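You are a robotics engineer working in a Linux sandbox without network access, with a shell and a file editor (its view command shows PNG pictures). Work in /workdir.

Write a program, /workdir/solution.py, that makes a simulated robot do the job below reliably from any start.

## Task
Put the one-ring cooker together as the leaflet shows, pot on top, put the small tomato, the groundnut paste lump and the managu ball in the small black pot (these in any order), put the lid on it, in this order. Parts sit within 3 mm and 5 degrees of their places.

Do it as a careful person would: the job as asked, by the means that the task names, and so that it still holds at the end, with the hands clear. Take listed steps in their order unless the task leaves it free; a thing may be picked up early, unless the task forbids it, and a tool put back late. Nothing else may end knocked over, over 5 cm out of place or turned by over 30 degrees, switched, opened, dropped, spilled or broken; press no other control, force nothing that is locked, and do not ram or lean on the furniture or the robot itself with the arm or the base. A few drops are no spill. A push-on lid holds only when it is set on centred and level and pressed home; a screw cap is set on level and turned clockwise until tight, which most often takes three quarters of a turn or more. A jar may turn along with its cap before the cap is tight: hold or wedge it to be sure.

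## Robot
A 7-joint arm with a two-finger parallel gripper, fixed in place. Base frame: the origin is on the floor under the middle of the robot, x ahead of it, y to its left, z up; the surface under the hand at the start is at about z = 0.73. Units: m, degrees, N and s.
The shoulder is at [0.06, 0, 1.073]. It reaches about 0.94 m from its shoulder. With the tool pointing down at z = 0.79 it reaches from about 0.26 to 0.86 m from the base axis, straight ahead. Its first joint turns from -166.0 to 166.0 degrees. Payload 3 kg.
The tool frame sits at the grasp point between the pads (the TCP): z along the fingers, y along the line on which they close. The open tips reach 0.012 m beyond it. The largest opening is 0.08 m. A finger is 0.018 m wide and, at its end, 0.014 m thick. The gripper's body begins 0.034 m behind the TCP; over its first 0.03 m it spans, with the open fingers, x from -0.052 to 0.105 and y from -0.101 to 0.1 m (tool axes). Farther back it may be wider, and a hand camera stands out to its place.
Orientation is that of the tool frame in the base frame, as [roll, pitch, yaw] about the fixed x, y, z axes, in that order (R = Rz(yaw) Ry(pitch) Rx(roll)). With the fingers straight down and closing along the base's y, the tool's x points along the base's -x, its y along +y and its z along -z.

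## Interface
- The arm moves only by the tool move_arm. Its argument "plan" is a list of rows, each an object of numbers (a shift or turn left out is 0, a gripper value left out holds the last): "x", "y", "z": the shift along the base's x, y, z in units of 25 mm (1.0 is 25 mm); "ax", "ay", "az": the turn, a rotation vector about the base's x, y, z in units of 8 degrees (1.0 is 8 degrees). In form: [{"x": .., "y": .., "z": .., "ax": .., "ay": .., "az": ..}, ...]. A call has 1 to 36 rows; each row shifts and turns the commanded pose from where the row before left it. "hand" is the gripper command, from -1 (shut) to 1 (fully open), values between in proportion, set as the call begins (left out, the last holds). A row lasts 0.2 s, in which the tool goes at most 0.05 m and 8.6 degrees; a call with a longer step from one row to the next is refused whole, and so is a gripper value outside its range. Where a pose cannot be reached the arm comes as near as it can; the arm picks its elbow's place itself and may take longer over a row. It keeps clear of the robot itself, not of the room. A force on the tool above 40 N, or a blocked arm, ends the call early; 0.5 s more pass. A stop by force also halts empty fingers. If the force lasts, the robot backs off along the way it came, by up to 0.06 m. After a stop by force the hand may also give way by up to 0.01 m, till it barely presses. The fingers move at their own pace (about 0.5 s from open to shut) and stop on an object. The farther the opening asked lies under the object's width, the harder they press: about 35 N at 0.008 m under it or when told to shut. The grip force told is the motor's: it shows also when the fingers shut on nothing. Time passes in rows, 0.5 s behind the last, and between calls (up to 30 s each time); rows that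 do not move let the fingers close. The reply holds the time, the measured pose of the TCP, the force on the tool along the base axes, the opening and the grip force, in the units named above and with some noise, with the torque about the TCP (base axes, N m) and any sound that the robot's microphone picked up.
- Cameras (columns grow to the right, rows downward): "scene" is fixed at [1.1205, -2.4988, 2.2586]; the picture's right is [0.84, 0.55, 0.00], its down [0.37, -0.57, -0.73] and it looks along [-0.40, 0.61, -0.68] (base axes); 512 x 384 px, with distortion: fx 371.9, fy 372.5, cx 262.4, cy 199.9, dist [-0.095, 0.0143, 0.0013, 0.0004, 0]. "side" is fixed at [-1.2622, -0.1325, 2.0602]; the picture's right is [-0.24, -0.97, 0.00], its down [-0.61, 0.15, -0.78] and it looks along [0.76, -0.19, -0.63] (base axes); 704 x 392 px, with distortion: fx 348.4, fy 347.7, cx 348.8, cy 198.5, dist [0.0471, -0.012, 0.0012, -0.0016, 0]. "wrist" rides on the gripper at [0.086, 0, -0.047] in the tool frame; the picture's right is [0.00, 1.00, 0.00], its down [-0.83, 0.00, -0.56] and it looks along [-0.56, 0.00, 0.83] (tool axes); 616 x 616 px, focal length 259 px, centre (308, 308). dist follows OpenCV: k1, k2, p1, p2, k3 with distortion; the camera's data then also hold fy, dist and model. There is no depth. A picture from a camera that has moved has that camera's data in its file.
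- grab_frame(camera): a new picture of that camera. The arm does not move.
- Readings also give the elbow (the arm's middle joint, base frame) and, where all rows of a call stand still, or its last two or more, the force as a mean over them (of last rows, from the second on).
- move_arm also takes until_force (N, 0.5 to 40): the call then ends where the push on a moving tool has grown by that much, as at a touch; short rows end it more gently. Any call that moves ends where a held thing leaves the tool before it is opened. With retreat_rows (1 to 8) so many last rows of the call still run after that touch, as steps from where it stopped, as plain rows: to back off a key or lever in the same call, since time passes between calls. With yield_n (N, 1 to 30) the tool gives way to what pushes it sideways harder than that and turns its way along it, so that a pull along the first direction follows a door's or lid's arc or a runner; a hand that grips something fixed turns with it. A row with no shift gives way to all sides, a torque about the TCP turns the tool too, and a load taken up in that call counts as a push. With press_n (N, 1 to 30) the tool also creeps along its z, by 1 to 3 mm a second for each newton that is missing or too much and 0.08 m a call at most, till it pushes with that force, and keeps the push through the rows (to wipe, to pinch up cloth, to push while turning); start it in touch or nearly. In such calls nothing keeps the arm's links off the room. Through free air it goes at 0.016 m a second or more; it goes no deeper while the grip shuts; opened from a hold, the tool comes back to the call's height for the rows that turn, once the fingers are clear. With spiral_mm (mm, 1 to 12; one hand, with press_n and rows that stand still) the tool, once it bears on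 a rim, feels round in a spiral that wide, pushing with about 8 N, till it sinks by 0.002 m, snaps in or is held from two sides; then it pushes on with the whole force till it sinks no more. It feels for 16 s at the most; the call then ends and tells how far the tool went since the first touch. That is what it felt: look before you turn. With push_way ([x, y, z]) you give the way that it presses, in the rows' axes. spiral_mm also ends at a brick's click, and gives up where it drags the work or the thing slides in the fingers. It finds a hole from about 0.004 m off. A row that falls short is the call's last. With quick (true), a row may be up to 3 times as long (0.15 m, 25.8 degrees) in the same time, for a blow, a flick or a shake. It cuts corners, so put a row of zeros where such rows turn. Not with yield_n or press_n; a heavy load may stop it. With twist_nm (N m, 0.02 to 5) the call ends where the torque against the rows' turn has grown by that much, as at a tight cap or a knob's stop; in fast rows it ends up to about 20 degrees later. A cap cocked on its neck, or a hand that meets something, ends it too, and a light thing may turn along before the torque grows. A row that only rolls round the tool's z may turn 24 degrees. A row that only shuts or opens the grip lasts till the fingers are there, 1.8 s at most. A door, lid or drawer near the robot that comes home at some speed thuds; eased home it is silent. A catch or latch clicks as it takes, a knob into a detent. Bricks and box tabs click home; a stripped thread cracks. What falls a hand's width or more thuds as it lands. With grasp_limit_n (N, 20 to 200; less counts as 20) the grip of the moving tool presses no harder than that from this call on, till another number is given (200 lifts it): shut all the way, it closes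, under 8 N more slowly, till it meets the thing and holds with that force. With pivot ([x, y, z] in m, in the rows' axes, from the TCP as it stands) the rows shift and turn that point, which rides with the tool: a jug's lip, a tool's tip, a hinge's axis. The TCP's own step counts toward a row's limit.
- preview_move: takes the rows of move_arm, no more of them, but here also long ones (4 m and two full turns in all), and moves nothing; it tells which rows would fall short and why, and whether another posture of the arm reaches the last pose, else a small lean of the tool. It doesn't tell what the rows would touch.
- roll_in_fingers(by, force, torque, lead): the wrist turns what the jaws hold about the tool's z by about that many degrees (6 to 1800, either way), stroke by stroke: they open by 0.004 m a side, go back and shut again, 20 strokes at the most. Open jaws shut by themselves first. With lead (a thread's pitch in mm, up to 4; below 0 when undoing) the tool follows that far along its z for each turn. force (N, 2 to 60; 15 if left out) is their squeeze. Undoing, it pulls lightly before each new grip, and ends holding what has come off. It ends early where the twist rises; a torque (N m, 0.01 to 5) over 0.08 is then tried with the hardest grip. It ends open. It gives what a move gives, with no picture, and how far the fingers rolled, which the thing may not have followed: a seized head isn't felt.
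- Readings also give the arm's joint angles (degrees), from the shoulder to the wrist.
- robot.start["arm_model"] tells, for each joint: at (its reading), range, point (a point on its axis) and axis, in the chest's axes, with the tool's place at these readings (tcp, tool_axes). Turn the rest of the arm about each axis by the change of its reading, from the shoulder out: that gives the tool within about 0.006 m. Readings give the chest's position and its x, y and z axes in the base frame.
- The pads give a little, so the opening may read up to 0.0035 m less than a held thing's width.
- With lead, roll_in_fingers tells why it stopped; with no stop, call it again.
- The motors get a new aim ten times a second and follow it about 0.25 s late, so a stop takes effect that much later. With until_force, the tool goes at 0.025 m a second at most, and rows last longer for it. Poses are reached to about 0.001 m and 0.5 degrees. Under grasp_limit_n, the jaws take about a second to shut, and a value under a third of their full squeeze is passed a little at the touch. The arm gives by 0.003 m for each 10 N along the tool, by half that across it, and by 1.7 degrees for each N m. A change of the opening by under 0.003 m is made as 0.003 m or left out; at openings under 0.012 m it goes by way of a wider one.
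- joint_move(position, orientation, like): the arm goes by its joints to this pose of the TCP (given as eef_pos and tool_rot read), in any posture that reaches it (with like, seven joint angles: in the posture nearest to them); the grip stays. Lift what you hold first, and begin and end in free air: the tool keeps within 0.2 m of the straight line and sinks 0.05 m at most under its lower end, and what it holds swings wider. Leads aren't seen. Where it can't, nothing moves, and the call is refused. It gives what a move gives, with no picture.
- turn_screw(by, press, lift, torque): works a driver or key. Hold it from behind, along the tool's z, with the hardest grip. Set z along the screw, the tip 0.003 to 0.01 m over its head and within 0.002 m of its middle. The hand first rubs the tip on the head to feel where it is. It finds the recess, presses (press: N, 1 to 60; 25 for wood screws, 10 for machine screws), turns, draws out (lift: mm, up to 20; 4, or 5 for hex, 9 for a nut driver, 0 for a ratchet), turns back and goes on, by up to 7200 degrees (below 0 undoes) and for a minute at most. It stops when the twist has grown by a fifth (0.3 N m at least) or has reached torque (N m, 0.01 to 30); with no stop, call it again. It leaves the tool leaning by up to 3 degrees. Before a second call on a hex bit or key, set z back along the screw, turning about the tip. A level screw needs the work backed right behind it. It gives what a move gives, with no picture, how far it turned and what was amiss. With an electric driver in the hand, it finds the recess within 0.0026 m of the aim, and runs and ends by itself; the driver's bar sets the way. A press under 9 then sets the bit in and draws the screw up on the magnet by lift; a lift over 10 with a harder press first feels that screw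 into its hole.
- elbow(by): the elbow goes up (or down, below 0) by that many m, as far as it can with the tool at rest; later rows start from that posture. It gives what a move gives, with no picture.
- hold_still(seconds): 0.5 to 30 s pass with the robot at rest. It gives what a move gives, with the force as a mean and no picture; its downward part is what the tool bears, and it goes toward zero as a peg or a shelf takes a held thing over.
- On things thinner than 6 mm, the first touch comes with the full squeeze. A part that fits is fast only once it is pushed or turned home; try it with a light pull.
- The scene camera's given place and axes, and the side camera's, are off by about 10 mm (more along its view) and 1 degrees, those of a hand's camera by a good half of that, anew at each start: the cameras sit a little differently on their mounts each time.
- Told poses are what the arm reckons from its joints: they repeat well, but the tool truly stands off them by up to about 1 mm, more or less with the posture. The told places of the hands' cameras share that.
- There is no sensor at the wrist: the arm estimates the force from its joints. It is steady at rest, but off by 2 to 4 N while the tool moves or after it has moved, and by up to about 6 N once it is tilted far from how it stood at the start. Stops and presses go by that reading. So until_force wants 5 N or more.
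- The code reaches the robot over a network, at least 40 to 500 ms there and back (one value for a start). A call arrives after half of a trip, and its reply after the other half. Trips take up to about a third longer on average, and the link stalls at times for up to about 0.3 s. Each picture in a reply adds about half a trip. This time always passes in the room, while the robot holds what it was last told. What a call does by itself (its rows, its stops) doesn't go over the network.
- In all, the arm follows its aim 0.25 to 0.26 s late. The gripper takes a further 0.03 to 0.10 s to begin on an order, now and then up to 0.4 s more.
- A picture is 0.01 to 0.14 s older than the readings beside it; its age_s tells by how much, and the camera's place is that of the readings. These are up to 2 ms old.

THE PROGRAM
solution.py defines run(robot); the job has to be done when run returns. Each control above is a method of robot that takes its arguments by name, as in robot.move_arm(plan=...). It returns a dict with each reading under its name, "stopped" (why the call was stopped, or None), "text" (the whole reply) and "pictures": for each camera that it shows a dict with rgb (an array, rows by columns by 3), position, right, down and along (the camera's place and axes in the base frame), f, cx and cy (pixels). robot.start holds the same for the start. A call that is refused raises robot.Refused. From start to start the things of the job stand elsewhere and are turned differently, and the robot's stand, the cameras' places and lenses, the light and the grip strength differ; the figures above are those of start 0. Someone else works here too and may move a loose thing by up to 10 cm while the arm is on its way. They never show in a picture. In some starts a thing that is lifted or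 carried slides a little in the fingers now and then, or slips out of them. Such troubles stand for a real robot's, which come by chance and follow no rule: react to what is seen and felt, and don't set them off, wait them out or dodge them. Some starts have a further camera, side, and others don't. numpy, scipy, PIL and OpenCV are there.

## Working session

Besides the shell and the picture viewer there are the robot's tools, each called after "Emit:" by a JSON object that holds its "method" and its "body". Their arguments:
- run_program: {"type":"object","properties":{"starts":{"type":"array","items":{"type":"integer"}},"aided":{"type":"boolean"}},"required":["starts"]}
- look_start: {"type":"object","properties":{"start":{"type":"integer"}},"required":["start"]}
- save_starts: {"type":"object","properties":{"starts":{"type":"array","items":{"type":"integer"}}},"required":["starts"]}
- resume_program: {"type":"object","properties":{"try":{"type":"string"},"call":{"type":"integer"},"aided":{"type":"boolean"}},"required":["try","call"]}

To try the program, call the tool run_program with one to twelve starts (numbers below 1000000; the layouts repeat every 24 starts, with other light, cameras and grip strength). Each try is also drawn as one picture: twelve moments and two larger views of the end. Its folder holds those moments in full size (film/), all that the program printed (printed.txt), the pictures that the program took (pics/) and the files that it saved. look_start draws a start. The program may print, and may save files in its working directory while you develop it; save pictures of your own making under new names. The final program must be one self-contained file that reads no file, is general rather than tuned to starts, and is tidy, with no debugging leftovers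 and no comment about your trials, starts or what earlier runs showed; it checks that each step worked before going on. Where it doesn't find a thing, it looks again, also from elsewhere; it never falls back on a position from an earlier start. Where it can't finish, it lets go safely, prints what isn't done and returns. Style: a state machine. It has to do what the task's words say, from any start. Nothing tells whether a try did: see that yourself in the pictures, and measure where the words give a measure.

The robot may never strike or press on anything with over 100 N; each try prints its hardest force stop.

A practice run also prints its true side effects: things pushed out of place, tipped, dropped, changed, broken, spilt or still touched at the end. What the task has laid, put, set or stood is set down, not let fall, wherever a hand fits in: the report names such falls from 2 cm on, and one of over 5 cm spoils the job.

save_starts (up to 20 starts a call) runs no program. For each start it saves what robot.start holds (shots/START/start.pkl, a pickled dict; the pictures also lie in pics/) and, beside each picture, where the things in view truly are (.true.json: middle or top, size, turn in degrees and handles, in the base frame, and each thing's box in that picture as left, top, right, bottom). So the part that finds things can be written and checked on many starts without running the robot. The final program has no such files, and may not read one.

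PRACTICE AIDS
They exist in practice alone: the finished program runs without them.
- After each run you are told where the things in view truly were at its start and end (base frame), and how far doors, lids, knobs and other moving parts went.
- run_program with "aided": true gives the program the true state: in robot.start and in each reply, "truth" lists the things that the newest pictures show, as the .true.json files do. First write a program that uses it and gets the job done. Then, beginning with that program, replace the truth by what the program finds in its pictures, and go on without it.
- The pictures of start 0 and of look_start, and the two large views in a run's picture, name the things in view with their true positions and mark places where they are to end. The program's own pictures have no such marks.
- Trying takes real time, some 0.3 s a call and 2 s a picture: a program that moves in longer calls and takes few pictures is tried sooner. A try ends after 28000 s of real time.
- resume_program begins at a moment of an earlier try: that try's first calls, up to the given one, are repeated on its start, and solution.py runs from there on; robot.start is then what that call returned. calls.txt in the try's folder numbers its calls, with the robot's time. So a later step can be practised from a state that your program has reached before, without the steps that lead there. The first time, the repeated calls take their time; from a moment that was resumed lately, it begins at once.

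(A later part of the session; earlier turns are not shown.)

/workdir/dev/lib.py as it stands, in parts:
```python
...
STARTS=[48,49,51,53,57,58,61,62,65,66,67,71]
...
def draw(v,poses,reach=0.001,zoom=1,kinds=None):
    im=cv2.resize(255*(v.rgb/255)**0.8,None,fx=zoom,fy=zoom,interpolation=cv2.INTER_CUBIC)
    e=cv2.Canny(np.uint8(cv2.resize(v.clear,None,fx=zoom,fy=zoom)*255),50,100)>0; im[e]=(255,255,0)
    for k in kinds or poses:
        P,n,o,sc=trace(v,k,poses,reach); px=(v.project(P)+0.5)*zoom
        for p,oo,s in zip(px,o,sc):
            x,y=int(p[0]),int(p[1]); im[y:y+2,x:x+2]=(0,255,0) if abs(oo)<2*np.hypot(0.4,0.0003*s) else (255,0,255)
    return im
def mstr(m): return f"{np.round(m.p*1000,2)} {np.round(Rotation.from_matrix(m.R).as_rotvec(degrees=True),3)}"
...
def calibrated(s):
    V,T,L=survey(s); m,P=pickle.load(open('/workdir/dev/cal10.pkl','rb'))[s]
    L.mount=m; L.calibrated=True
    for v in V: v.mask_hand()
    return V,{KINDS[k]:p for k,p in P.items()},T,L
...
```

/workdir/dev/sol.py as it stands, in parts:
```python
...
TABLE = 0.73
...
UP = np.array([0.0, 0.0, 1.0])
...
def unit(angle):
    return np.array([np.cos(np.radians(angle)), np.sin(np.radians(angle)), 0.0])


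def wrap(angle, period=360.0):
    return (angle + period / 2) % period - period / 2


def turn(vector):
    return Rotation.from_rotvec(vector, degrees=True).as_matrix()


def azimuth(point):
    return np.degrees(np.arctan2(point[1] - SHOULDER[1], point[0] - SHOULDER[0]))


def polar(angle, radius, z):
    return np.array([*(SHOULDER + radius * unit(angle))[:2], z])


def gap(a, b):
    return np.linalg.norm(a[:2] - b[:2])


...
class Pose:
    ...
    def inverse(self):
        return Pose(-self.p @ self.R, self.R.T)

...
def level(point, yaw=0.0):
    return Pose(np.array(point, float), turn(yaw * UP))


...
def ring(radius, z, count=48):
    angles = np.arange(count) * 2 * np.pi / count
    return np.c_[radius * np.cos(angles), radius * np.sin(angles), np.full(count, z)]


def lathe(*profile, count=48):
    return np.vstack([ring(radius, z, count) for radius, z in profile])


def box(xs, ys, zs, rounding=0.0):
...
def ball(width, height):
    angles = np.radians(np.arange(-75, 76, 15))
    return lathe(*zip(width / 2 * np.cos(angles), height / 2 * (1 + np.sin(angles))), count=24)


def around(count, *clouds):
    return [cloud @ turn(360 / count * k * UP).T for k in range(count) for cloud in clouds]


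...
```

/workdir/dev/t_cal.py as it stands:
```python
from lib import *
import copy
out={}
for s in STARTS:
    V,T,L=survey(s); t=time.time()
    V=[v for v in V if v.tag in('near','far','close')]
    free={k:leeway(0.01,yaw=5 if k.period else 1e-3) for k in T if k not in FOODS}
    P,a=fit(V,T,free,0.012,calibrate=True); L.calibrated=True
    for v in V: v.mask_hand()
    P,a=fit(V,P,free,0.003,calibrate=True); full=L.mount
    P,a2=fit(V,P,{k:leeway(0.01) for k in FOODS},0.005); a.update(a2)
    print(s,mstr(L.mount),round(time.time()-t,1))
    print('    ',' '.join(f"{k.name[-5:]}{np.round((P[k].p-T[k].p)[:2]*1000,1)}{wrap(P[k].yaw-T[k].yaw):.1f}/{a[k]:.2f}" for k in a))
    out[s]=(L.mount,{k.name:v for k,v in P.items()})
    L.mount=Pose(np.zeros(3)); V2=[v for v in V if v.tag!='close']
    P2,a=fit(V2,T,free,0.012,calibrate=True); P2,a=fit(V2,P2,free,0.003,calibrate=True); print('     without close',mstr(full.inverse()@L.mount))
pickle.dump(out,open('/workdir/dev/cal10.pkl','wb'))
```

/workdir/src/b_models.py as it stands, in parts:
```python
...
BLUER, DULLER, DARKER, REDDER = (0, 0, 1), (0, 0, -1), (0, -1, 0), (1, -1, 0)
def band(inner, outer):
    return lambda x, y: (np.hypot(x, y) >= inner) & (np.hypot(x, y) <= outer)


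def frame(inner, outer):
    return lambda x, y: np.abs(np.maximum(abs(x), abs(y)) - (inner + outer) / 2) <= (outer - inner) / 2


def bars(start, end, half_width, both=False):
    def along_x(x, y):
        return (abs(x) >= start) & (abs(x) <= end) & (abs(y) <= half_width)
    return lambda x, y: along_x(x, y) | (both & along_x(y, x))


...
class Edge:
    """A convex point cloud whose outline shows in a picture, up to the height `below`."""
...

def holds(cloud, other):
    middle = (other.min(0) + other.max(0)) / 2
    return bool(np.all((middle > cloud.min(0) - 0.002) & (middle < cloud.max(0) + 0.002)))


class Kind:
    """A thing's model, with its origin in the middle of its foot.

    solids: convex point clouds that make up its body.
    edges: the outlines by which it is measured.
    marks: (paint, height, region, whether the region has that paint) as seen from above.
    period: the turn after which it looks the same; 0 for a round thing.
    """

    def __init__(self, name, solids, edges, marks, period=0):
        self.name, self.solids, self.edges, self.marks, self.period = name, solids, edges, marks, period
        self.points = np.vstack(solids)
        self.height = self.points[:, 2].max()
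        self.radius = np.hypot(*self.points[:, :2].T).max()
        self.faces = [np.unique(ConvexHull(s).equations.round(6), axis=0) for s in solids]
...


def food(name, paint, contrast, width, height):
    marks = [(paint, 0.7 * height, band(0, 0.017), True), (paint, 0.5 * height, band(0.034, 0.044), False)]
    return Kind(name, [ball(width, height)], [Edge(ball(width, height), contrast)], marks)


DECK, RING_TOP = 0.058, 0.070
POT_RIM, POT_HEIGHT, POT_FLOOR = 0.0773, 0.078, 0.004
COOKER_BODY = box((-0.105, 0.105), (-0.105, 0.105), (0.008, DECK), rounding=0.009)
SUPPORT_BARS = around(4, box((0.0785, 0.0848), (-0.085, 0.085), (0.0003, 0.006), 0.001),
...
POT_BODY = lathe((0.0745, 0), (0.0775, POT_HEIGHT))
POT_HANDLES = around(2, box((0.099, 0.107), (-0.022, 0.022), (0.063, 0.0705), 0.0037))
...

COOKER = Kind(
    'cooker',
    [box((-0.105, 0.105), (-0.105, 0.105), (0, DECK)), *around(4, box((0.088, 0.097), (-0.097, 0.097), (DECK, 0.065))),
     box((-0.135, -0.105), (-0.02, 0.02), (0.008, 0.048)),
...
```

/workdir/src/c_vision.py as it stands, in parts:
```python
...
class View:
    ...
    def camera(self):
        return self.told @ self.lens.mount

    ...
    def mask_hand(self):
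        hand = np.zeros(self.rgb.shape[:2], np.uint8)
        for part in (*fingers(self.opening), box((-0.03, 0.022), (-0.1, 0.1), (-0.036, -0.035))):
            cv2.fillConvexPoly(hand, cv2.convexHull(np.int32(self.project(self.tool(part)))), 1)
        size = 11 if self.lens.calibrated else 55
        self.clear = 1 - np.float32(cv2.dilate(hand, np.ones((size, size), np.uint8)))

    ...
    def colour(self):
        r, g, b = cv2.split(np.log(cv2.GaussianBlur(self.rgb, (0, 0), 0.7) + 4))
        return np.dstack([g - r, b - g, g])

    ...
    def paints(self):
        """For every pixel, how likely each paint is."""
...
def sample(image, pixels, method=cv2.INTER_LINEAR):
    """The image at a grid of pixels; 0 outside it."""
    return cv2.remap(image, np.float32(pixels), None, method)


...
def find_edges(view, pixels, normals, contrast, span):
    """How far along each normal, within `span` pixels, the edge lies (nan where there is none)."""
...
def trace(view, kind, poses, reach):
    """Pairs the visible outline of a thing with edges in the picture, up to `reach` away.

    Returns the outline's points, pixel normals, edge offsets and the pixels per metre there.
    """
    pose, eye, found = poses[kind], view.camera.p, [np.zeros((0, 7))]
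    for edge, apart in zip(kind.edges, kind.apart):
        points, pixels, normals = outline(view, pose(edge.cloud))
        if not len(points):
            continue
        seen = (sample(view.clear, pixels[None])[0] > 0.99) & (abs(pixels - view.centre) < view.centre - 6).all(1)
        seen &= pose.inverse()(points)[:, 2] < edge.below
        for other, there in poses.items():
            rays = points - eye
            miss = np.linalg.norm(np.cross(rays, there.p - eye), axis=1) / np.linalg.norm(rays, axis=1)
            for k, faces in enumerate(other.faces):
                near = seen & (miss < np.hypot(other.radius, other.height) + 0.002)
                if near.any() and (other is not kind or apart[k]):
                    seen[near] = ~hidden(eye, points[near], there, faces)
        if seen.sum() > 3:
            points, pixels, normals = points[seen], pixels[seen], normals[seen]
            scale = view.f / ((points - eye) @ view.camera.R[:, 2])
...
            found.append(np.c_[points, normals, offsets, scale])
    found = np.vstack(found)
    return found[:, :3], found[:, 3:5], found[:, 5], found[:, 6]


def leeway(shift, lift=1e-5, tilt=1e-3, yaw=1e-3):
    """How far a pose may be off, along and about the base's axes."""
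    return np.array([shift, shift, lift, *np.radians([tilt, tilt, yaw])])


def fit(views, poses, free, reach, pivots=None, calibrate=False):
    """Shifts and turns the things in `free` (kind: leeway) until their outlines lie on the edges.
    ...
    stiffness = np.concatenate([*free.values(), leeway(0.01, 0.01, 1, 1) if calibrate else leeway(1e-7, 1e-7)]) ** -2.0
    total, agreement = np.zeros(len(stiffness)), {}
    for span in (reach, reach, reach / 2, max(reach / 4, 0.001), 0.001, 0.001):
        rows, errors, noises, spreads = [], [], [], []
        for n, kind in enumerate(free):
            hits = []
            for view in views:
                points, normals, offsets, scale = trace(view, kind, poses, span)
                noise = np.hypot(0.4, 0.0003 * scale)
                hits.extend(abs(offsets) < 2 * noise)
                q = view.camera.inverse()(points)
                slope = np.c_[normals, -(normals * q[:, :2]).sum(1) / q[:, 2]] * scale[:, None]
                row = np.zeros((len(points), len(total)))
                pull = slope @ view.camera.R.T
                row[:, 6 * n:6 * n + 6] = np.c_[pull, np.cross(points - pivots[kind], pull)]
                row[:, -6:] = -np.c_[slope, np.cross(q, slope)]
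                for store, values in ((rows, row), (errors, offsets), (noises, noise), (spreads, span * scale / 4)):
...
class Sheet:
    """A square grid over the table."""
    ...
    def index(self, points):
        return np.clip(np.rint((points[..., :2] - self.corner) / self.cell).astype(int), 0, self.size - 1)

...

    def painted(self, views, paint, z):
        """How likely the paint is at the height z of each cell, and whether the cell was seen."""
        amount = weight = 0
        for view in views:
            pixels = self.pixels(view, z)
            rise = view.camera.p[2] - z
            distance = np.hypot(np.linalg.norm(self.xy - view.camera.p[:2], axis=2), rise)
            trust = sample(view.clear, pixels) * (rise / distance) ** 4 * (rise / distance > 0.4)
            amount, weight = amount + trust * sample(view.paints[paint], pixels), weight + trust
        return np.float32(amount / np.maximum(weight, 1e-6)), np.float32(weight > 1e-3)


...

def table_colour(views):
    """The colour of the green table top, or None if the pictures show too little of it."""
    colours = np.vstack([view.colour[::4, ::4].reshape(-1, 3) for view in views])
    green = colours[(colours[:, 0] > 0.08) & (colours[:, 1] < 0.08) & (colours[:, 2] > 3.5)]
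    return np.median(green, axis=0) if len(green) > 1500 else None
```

View /workdir/v/a.png

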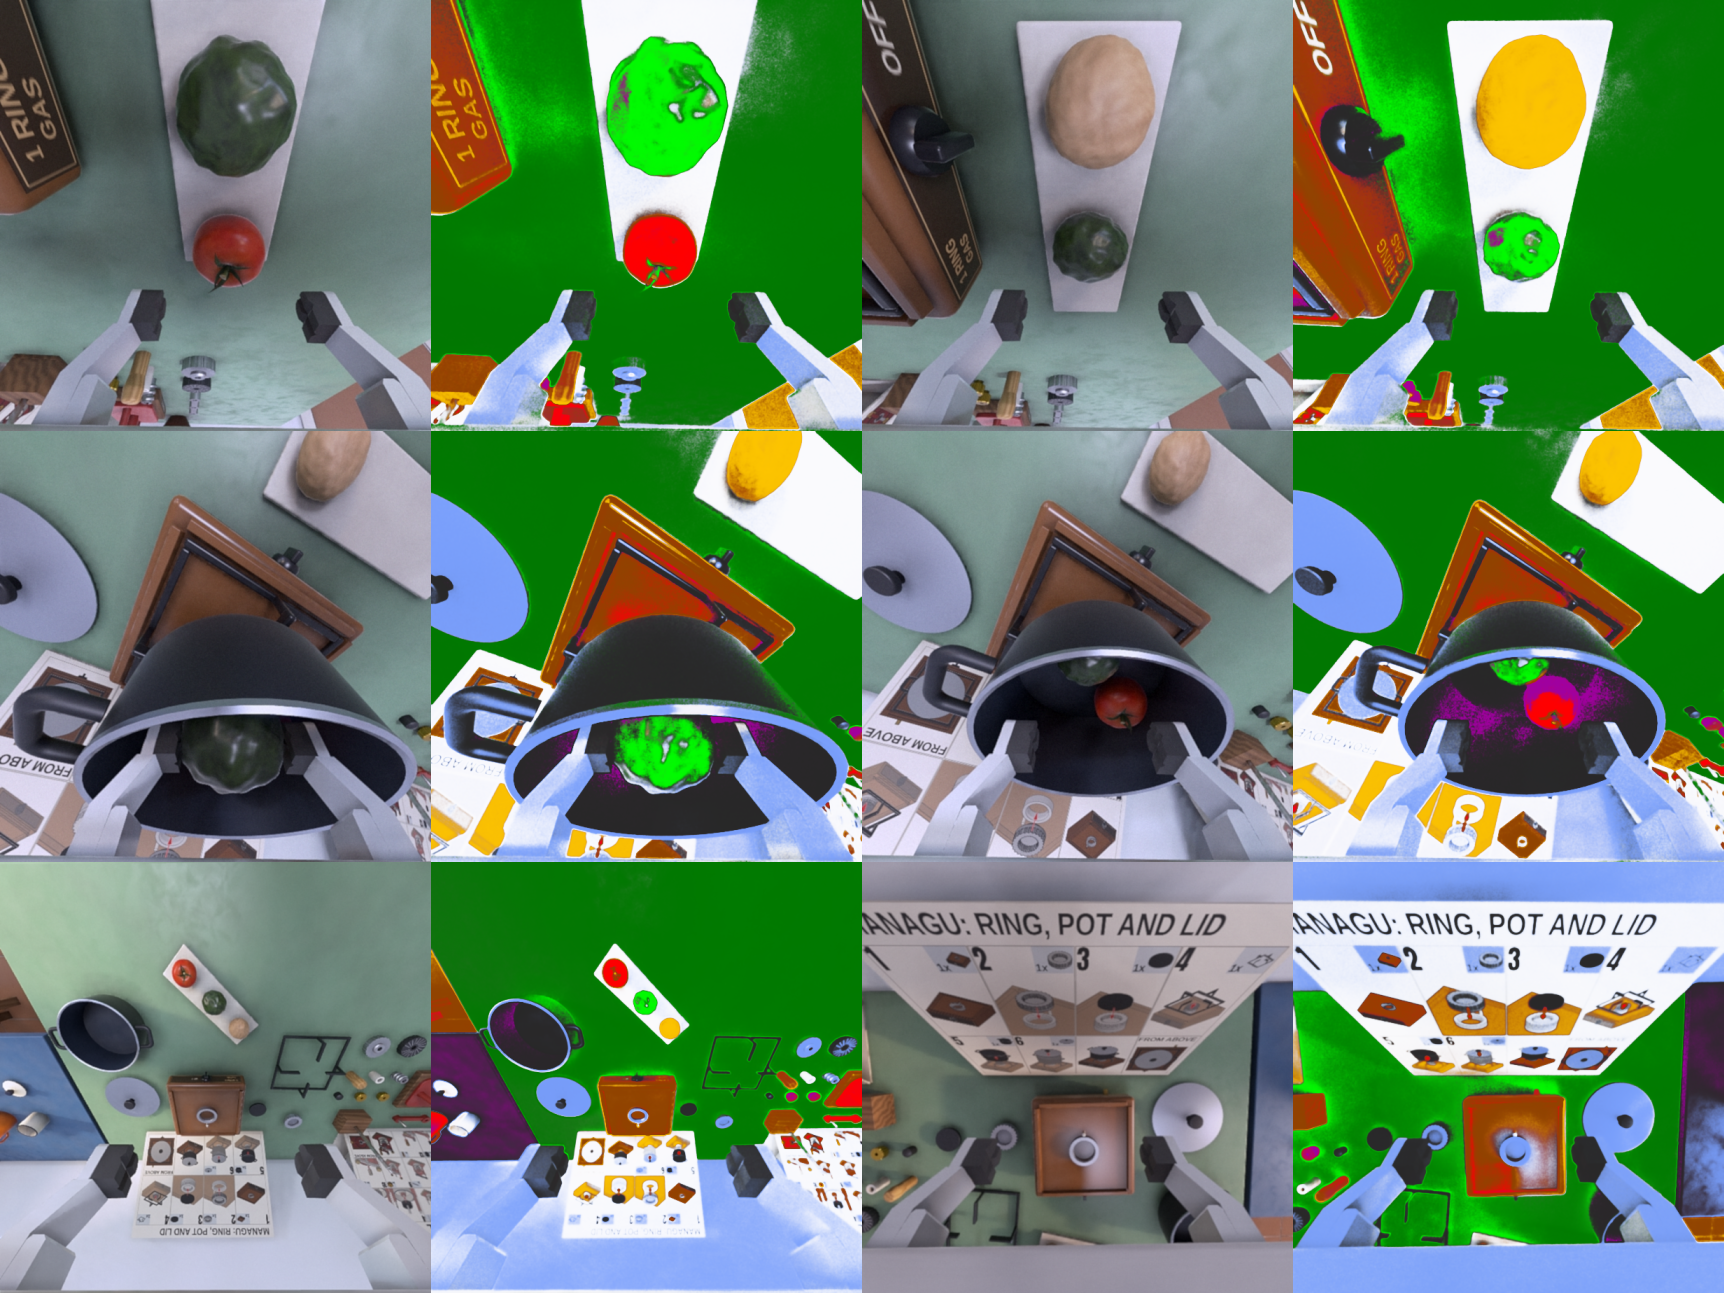

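```bash
cd /workdir && python3 - <<'EOF'
s=open('src/b_models.py').read()
s=s[:s.index('def holds(')]+'''def holds(cloud, other):
    middle = (other.min(0) + other.max(0)) / 2
    return bool(np.all((middle > cloud.min(0) - 0.002) & (middle < cloud.max(0) + 0.002)))


class Kind:
    """A thing's model, with its origin in the middle of its foot.

    solids: convex point clouds that make up its body.
    edges: the outlines by which it is measured; it strays from them by about `roughness`.
    marks: (paint, height, region) as seen from above; 'ground' is whatever it rests on.
    period: the turn after which it looks the same; 0 for a round thing.
    """

    def __init__(self, name, solids, edges, marks, period=0, roughness=0.0003):
        self.name, self.solids, self.edges, self.marks = name, solids, edges, marks
        self.period, self.roughness = period, roughness
        self.points = np.vstack(solids)
        self.height = self.points[:, 2].max()
        self.radius = np.hypot(*self.points[:, :2].T).max()
        self.faces = [np.unique(ConvexHull(s).equations.round(6), axis=0) for s in solids]
        self.apart = [[not (holds(s, e.cloud) or holds(e.cloud, s)) for s in solids] for e in edges]


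def food(name, paint, contrast, width, height):
    marks = [(paint, 0.7 * height, band(0, 0.018)), ('ground', 0.5 * height, band(0.033, 0.042))]
    return Kind(name, [ball(width, height)], [Edge(ball(width, height), contrast)], marks, roughness=0.001)


BOARD, DECK, RING_TOP = 0.008, 0.058, 0.070
POT_RIM, POT_HEIGHT, POT_FLOOR, POT_INSIDE = 0.0773, 0.078, 0.004, 0.072
LID_KNOB = lathe((0.0155, 0.031), (0.0155, 0.039))

COOKER = Kind(
    'cooker',
    solids=[box((-0.105, 0.105), (-0.105, 0.105), (0, DECK)),
            *around(4, box((0.088, 0.097), (-0.097, 0.097), (DECK, 0.065))),
            box((-0.135, -0.105), (-0.02, 0.02), (0.008, 0.048)),
            lathe((0.029, DECK), (0.029, RING_TOP), count=16),
            box((0.036, 0.044), (-0.004, 0.004), (DECK, 0.079))],
    edges=[Edge(box((-0.105, 0.105), (-0.105, 0.105), (0.008, DECK), rounding=0.009), REDDER),
           Edge(ring(0.0292, RING_TOP), BLUER)],
    marks=[('brown', DECK, frame(0.088, 0.102)), ('ground', 0.03, frame(0.125, 0.145))], period=90)
CROWN = Kind(
    'burner crown',
    solids=[lathe((0.02, 0), (0.029, 0.008), (0.029, 0.021), count=16)],
    edges=[Edge(ring(0.0285, 0.021), BLUER), Edge(ring(0.0185, 0.021), DULLER)],
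    marks=[('steel', 0.021, band(0, 0.027)), ('ground', 0.015, band(0.034, 0.044))])
CAP = Kind(
    'burner cap',
    solids=[lathe((0.017, 0), (0.028, 0.006), (0.028, 0.015), count=16)],
    edges=[Edge(lathe((0.0278, 0.007), (0.0278, 0.0133)), DARKER)],
    marks=[('black', 0.014, band(0, 0.025)), ('ground', 0.01, band(0.033, 0.043))])
SUPPORT = Kind(
    'pan support',
    solids=around(4, box((0.079, 0.085), (-0.085, 0.085), (0, 0.006)),
                  box((0.034, 0.085), (-0.003, 0.003), (0.034, 0.046)),
                  box((0.079, 0.085), (-0.003, 0.003), (0.006, 0.034))),
    edges=[Edge(bar, DARKER) for bar in around(4, box((0.0785, 0.0848), (-0.085, 0.085), (0.0003, 0.006), 0.001),
                                               box((0.035, 0.0845), (-0.0025, 0.0025), (0.0345, 0.0455), 0.001))],
    marks=[('black', 0.004, frame(0.079, 0.085)), ('black', 0.042, bars(0.038, 0.08, 0.003, both=True)),
           ('ground', 0.004, frame(0.05, 0.07))], period=90)
POT = Kind(
    'pot',
    solids=[lathe((0.075, 0), (0.079, POT_HEIGHT), count=24),
            *around(2, box((0.078, 0.107), (-0.026, 0.026), (0.06, 0.072)))],
    edges=[Edge(ring(0.0754, 0.0773), DULLER),
           Edge(lathe((0.073, 0.002), (0.079, POT_HEIGHT)), DARKER, below=0.066),
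           *[Edge(bar, DARKER) for bar in around(2, box((0.099, 0.1066), (-0.021, 0.021), (0.063, 0.0705), 0.0036))]],
    marks=[('black', POT_HEIGHT, band(0, 0.072)), ('ground', POT_HEIGHT, band(0.085, 0.097)),
           ('black', 0.068, bars(0.099, 0.107, 0.02))], period=180)
LID = Kind(
    'lid',
    solids=[lathe((0.072, 0), (0.081, 0.007), (0.081, 0.01), (0.016, 0.022), count=24), LID_KNOB[::3]],
    edges=[Edge(ring(0.0812, 0.0088), BLUER), Edge(LID_KNOB, DARKER)],
    marks=[('steel', 0.012, band(0.045, 0.076)), ('black', 0.039, band(0, 0.012)),
           ('ground', 0.009, band(0.086, 0.098))])
TOMATO = food('tomato', 'red', REDDER, 0.049, 0.038)
PASTE = food('groundnut paste', 'tan', (1, 0, -1), 0.048, 0.034)
MANAGU = food('managu ball', 'leaf', (0, 0.6, -1), 0.052, 0.040)
FOODS = (MANAGU, TOMATO, PASTE)
JOB = (CROWN, CAP, SUPPORT, POT, *FOODS, LID)

'''
open('src/b_models.py','w').write(s)
s=open('src/c_vision.py').read()
s=s.replace("noise = np.hypot(0.4, 0.0003 * scale)","noise = np.hypot(0.4, kind.roughness * scale)")
s=s.replace("offsets = find_edges(view, pixels, normals, edge.contrast, np.clip(reach * np.median(scale), 1.5, 30))",
 "span = np.clip(max(reach, 3 * kind.roughness) * np.median(scale), 1.5, 30)\n            offsets = find_edges(view, pixels, normals, edge.contrast, span)")
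a=s.index('    def painted('); b=s.index('def table_colour')
s=s[:a]+'''    def painted(self, views, paints, z):
        """How likely one of the paints is at the height z of each cell, and whether the cell was seen."""
        amount = weight = 0
        for view in views:
            pixels = self.pixels(view, z)
            rise = view.camera.p[2] - z
            steepness = rise / np.hypot(np.linalg.norm(self.xy - view.camera.p[:2], axis=2), rise)
            trust = sample(view.clear, pixels) * steepness ** 4 * (steepness > 0.4)
            amount = amount + trust * sample(sum(view.paints[paint] for paint in paints), pixels)
            weight = weight + trust
        return np.float32(amount / np.maximum(weight, 1e-6)), np.float32(weight > 1e-3)


def spot(views, kind, near, within, rest, ground):
    """The places that look most like the thing resting at a height on some ground: [(likeness, pose)]."""
    cell = 0.004 if kind.period else 0.003
    sheet, patch = Sheet(near, within + kind.radius + 0.025, cell), Sheet((0, 0), kind.radius + 0.025, cell)
    layers = [sheet.painted(views, ground if paint == 'ground' else [paint], rest + z) for paint, z, _ in kind.marks]
    yaws = np.arange(0, kind.period or 1, 4)
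    scores = np.ones((len(yaws), sheet.size, sheet.size))
    for score, yaw in zip(scores, yaws):
        x, y = (patch.xy @ turn(yaw * UP)[:2, :2]).transpose(2, 0, 1)
        for (amount, seen), (_, _, region) in zip(layers, kind.marks):
            stencil = np.float32(region(x, y) / region(x, y).sum())
            hit, shown = (cv2.filter2D(a, -1, stencil, borderType=cv2.BORDER_CONSTANT) for a in (amount * seen, seen))
            score *= hit / np.maximum(shown, 0.6)
    best, found = scores.max(0) * (np.linalg.norm(sheet.xy - near[:2], axis=2) < within), []
    for _ in range(3):
        at = np.unravel_index(best.argmax(), best.shape)
        found.append((best[at], level([*sheet.xy[at], rest], yaws[scores[:, at[0], at[1]].argmax()])))
        best[np.linalg.norm(sheet.xy - sheet.xy[at], axis=2) < 0.045] = 0
    return found


def has_bore(views, kind, pose):
    """Whether a disc has a dark hole in its middle, as the mill's burrs have."""
    top, depths = pose([0, 0, kind.height]), []
    patch = Sheet(top, 0.012, 0.001)
    middle = np.linalg.norm(patch.xy - top[:2], axis=2) < 0.007
    for view in views:
        pixels, ray = patch.pixels(view, top[2]), view.camera.p - top
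        if sample(view.clear, pixels).min() > 0.99 and ray[2] > 0.7 * np.linalg.norm(ray):
            light = sample(view.colour[..., 2], pixels)
            depths.append(np.median(light[~middle]) - light[middle].min())
    return bool(depths) and np.median(depths) > 0.3


'''+s[b:]
open('src/c_vision.py','w').write(s)
s=open('dev/lib.py').read().replace("0.0003*s","k.roughness*s")
open('dev/lib.py','w').write(s)
EOF
cd dev && python3 t_cal.py >/dev/null; python3 t_dims.py | grep -i "pot\|crown"; cat > t_spot.py <<'EOF'
from lib import *
G=('table','leaf')
for s in STARTS:
    V,P,T,L=calibrated(s); m=L.mount; L.mount=Pose(np.zeros(3)); L.calibrated=False
    for v in V: v.mask_hand()
    L.table=table_colour(V[:1]); o=[]
    for v in V:
        if v.tag!='find': continue
        t=time.time(); f=spot([v],COOKER,polar(azimuth(v.tool.p),0.6,0),0.5,TABLE,G)
        for sc,p in f[:2]:
            q,a=fit([v],{COOKER:p},{COOKER:leeway(0.02,0.01,yaw=5)},0.015)
            o.append(f"{sc:.2f},{a[COOKER]:.2f}@{gap(q[COOKER].p,T[COOKER].p)*1000:.0f}")
        o.append('|')
    print(s,' '.join(o),round(time.time()-t,2))
    W=[v for v in V if v.tag in('near','far','close')]; t=time.time(); o=[]
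    c=spot(W,COOKER,T[COOKER].p,0.1,TABLE,G)[0][1]; c=level(c.p,T[COOKER].yaw+wrap(c.yaw-T[COOKER].yaw,90))
    q,a=fit(W,{COOKER:c},{COOKER:leeway(0.02,yaw=5)},0.015,calibrate=True); L.calibrated=True
    for v in V: v.mask_hand()
    print('   cooker-only calibration',mstr(m.inverse()@L.mount),a[COOKER].round(2))
    W=[v for v in V if v.tag in('near','far')]
    for k in JOB:
        f=spot(W,k,T[COOKER].p-0.1*unit(T[COOKER].yaw),0.55,TABLE+(0.008 if k in FOODS else 0),('table','white') if k in FOODS else G)
        o.append(k.name[-5:])
        for sc,p in f[:2]:
            r,a=fit(W,{**q,k:p},{k:leeway(0.01,yaw=5 if k.period else 1e-3)},0.006)
            o.append(f"{sc:.2f},{a[k]:.2f}@{gap(r[k].p,T[k].p)*1000:.0f}"+('B' if k in(CROWN,CAP) and has_bore(W,k,r[k]) else ''))
    print('   ',' '.join(o),round(time.time()-t,1))
EOF
python3 t_spot.py
```

```text
('pot', 0, 'rtop ztop rbot zbot') 5576 [-0.02 -0.23  0.    0.  ] med 0.3 0.29
('pot', 1, 'rtop ztop rbot zbot') 2714 [ 1.55 -0.12 -0.07  0.32] med 0.45 0.37
('pot', 2, 'dx dz hx hy hz') 2001 [-0.   -0.19  0.29 -0.47 -0.25] med 0.41 0.35
('burner crown', 0, 'rtop ztop rbot zbot') 3242 [ 0.11 -0.11  0.    0.  ] med 0.29 0.27
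('burner crown', 1, 'rtop ztop rbot zbot') 2131 [-0.16 -0.36  0.    0.  ] med 0.31 0.27
48 0.67,0.98@7 0.43,0.28@57 | 0.40,0.98@10 0.29,0.32@72 | 0.54,0.98@9 0.35,0.32@88 | 0.17,0.11@645 0.17,0.17@708 | 0.47
   cooker-only calibration [-0.39  0.22  0.33] [0.038 0.067 0.027] 0.98
    crown 0.86,0.93@3 0.77,0.33@310B r cap 0.80,0.94@2 0.52,0.55@428B pport 0.44,0.96@2 0.11,0.07@463 pot 0.44,0.89@1 0.20,0.10@44  ball 0.67,0.56@1 0.25,0.20@431 omato 0.69,0.91@1 0.13,0.22@646 paste 0.82,0.85@2 0.31,0.09@562 lid 0.64,0.89@2 0.11,0.09@746 6.5
49 0.53,0.96@2 0.32,0.25@72 | 0.38,0.84@8 0.35,0.38@707 | 0.24,0.12@691 0.24,0.04@627 | 0.51,0.99@3 0.31,0.34@57 | 0.5
   cooker-only calibration [ 0.03  0.32 -0.04] [ 0.05  -0.003  0.008] 0.99
    crown 0.75,0.99@1 0.74,0.43@334B r cap 0.79,1.00@1 0.66,0.60@351B pport 0.56,0.97@1 0.12,0.16@547 pot 0.37,0.79@0 0.18,0.25@44  ball 0.69,0.79@1 0.19,0.25@485 omato 0.71,0.90@1 0.14,0.24@557 paste 0.81,0.90@1 0.33,0.18@494 lid 0.78,0.99@1 0.11,0.16@748 7.3
51 0.47,0.98@6 0.29,0.32@72 | 0.53
   cooker-only calibration [-0.33  0.53 -0.03] [0.092 0.08  0.047] 0.91
    crown 0.79,0.97@2 0.75,0.42@303B r cap 0.85,0.93@0 0.58,0.72@338B pport 0.61,0.90@1 0.11,0.15@758 pot 0.41,0.84@1 0.16,0.15@47  ball 0.73,0.63@1 0.30,0.00@565 omato 0.66,0.88@1 0.12,0.20@611 paste 0.83,0.74@1 0.33,0.35@566 lid 0.53,0.96@1 0.08,0.14@790 7.1
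53 0.63,1.00@4 0.37,0.31@73 | 0.59,0.99@3 0.37,0.32@74 | 0.36,0.37@715 0.34,0.47@679 | 0.44,1.00@4 0.32,0.24@81 | 0.5
   cooker-only calibration [ 0.35 -0.16 -0.55] [-0.004 -0.058 -0.027] 0.94
    crown 0.67,0.45@261B 0.64,0.95@1 r cap 0.90,1.00@2 0.80,0.71@307B pport 0.78,0.92@1 0.14,0.15@505 pot 0.35,0.84@1 0.19,0.16@45  ball 0.76,0.92@2 0.26,0.11@717 omato 0.69,0.90@1 0.12,0.19@614 paste 0.78,0.86@1 0.30,0.15@489 lid 0.73,0.96@1 0.10,0.17@806 6.9
57 0.60,0.93@10 0.33,0.40@153 | 0.53,0.96@9 0.30,0.25@144 | 0.51
   cooker-only calibration [-0.05 -0.01  0.05] [-0.005  0.021 -0.019] 0.95
    crown 0.77,0.93@1 0.76,0.42@359B r cap 0.92,0.91@1 0.70,0.54@380B pport 0.49,0.94@1 0.15,0.10@537 pot 0.46,0.74@1 0.20,0.12@42  ball 0.63,0.58@2 0.21,0.08@612 omato 0.62,0.97@1 0.12,0.22@482 paste 0.70,0.89@1 0.32,0.10@490 lid 0.80,0.99@2 0.09,0.12@766 7.2
58 0.55,0.97@11 0.34,0.33@49 | 0.36,0.39@717 0.33,0.41@744 | 0.24,0.04@764 0.24,0.07@650 | 0.52,0.97@12 0.32,0.25@70 | 0.51
   cooker-only calibration [ 0.    0.34 -0.16] [ 0.06  -0.001  0.011] 0.98
    crown 0.78,0.43@318B 0.73,0.95@1 r cap 0.94,0.99@1 0.70,0.59@379B pport 0.54,0.99@1 0.12,0.09@750 pot 0.40,0.82@1 0.16,0.18@49  ball 0.71,0.87@0 0.25,0.09@602 omato 0.71,0.95@1 0.12,0.12@491 paste 0.76,0.91@2 0.30,0.15@470 lid 0.84,0.99@2 0.11,0.16@771 6.5
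61 0.60,0.96@10 0.46,0.27@642 | 0.68,0.93@9 0.38,0.57@23 | 0.61,0.96@11 0.48,0.20@41 | 0.24,0.32@621 0.19,0.03@586 | 0.48
   cooker-only calibration [0.04 0.15 0.2 ] [ 0.027  0.004 -0.02 ] 0.94
    crown 0.78,0.96@2 0.73,0.31@369B r cap 0.93,0.98@2 0.53,0.60@343B pport 0.40,0.97@1 0.12,0.10@562 pot 0.56,0.83@2 0.21,0.11@49  ball 0.68,0.62@0 0.22,0.18@526 omato 0.75,0.89@1 0.14,0.19@659 paste 0.81,0.90@2 0.35,0.16@554 lid 0.71,0.93@2 0.06,0.12@792 6.4
62 0.33,0.29@648 0.28,0.23@594 | 0.58,0.96@11 0.35,0.25@81 | 0.42
   cooker-only calibration [-0.16  0.27  0.51] [ 0.072  0.009 -0.003] 0.94
    crown 0.77,0.47@359B 0.72,0.97@2 r cap 0.92,1.00@2 0.71,0.61@401B pport 0.53,0.97@1 0.11,0.08@626 pot 0.44,0.74@1 0.14,0.14@48  ball 0.67,0.52@2 0.25,0.13@612 omato 0.66,0.88@2 0.12,0.26@516 paste 0.77,0.77@1 0.39,0.20@525 lid 0.84,0.94@2 0.11,0.10@811 6.2
65 0.64,1.00@7 0.36,0.31@50 | 0.64,0.99@8 0.33,0.22@55 | 0.44
   cooker-only calibration [-0.1   0.38  0.1 ] [0.062 0.026 0.004] 0.97
    crown 0.75,0.31@240B 0.72,0.93@0 r cap 0.94,1.00@1 0.64,0.60@359B pport 0.55,0.98@0 0.13,0.14@594 pot 0.44,0.86@1 0.21,0.09@78  ball 0.68,0.59@1 0.21,0.16@477 omato 0.68,0.95@1 0.14,0.26@466 paste 0.78,0.93@1 0.31,0.14@546 lid 0.75,0.98@1 0.06,0.19@807 6.0
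66 0.48,0.95@5 0.36,0.14@42 | 0.59,0.97@7 0.33,0.23@89 | 0.45,0.92@2 0.29,0.11@72 | 0.25,0.07@711 0.24,0.10@625 | 0.48
   cooker-only calibration [0.   0.18 0.07] [0.014 0.015 0.017] 0.95
    crown 0.73,0.36@328B 0.54,0.95@1 r cap 0.85,0.94@2 0.71,0.57@344B pport 0.47,0.94@1 0.14,0.09@573 pot 0.29,0.77@0 0.17,0.12@47  ball 0.77,0.72@4 0.18,0.12@496 omato 0.67,0.94@1 0.12,0.18@510 paste 0.72,0.67@2 0.33,0.15@604 lid 0.66,0.99@1 0.07,0.07@317 6.6
67 0.57,0.90@8 0.36,0.15@32 | 0.49,0.86@11 0.35,0.26@91 | 0.55,0.93@8 0.36,0.37@52 | 0.21,0.12@720 0.19,0.10@638 | 0.5
   cooker-only calibration [ 0.28 -0.33  0.17] [-0.035 -0.022 -0.028] 0.95
    crown 0.75,0.35@324B 0.53,0.94@2 r cap 0.83,0.95@2 0.67,0.56@290B pport 0.38,0.96@0 0.14,0.08@577 pot 0.37,0.76@1 0.22,0.16@50  ball 0.61,0.55@1 0.27,0.06@646 omato 0.69,0.92@1 0.09,0.24@663 paste 0.68,0.86@2 0.30,0.21@450 lid 0.76,0.97@1 0.11,0.09@771 6.9
71 0.72,0.96@4 0.40,0.69@19 | 0.50,0.88@3 0.34,0.28@81 | 0.58,0.97@5 0.35,0.37@53 | 0.20,0.16@721 0.19,0.11@631 | 0.51
   cooker-only calibration [ 0.02 -0.07  0.03] [-0.007 -0.004 -0.009] 0.96
    crown 0.82,0.96@1 0.78,0.46@437B r cap 0.91,0.99@1 0.56,0.48@400B pport 0.33,0.96@1 0.11,0.05@720 pot 0.36,0.87@1 0.18,0.11@49  ball 0.74,0.76@1 0.20,0.20@456 omato 0.74,0.91@0 0.13,0.18@403 paste 0.84,0.88@0 0.31,0.12@574 lid 0.65,0.93@1 0.13,0.15@774 7.0
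```

```bash
cd /workdir && ls runs/007_start26/film runs/010_start48/film && python3 -c "
import cv2,glob,numpy as np
fs=sorted(glob.glob('runs/007_start26/film/*.png')); print(cv2.imread(fs[0]).shape)
fs=[fs[i] for i in (1,3,4,7)]
ims=[cv2.imread(f) for f in fs]
cv2.imwrite('v/a.png',np.vstack([np.hstack(ims[:2]),np.hstack(ims[2:])]))"
```

```text
runs/007_start26/film:
00_0s.png
01_16s.png
02_41s.png
03_58s.png
04_80s.png
05_97s.png
06_108s.png
07_128s.png
08_151s.png
09_178s.png
10_210s.png
11_243s.png

runs/010_start48/film:
00_0s.png
01_9s.png
02_18s.png
03_18s.png
04_23s.png
05_29s.png
06_38s.png
07_46s.png
08_54s.png
09_54s.png
10_59s.png
11_60s.png
(400, 640, 3)
```

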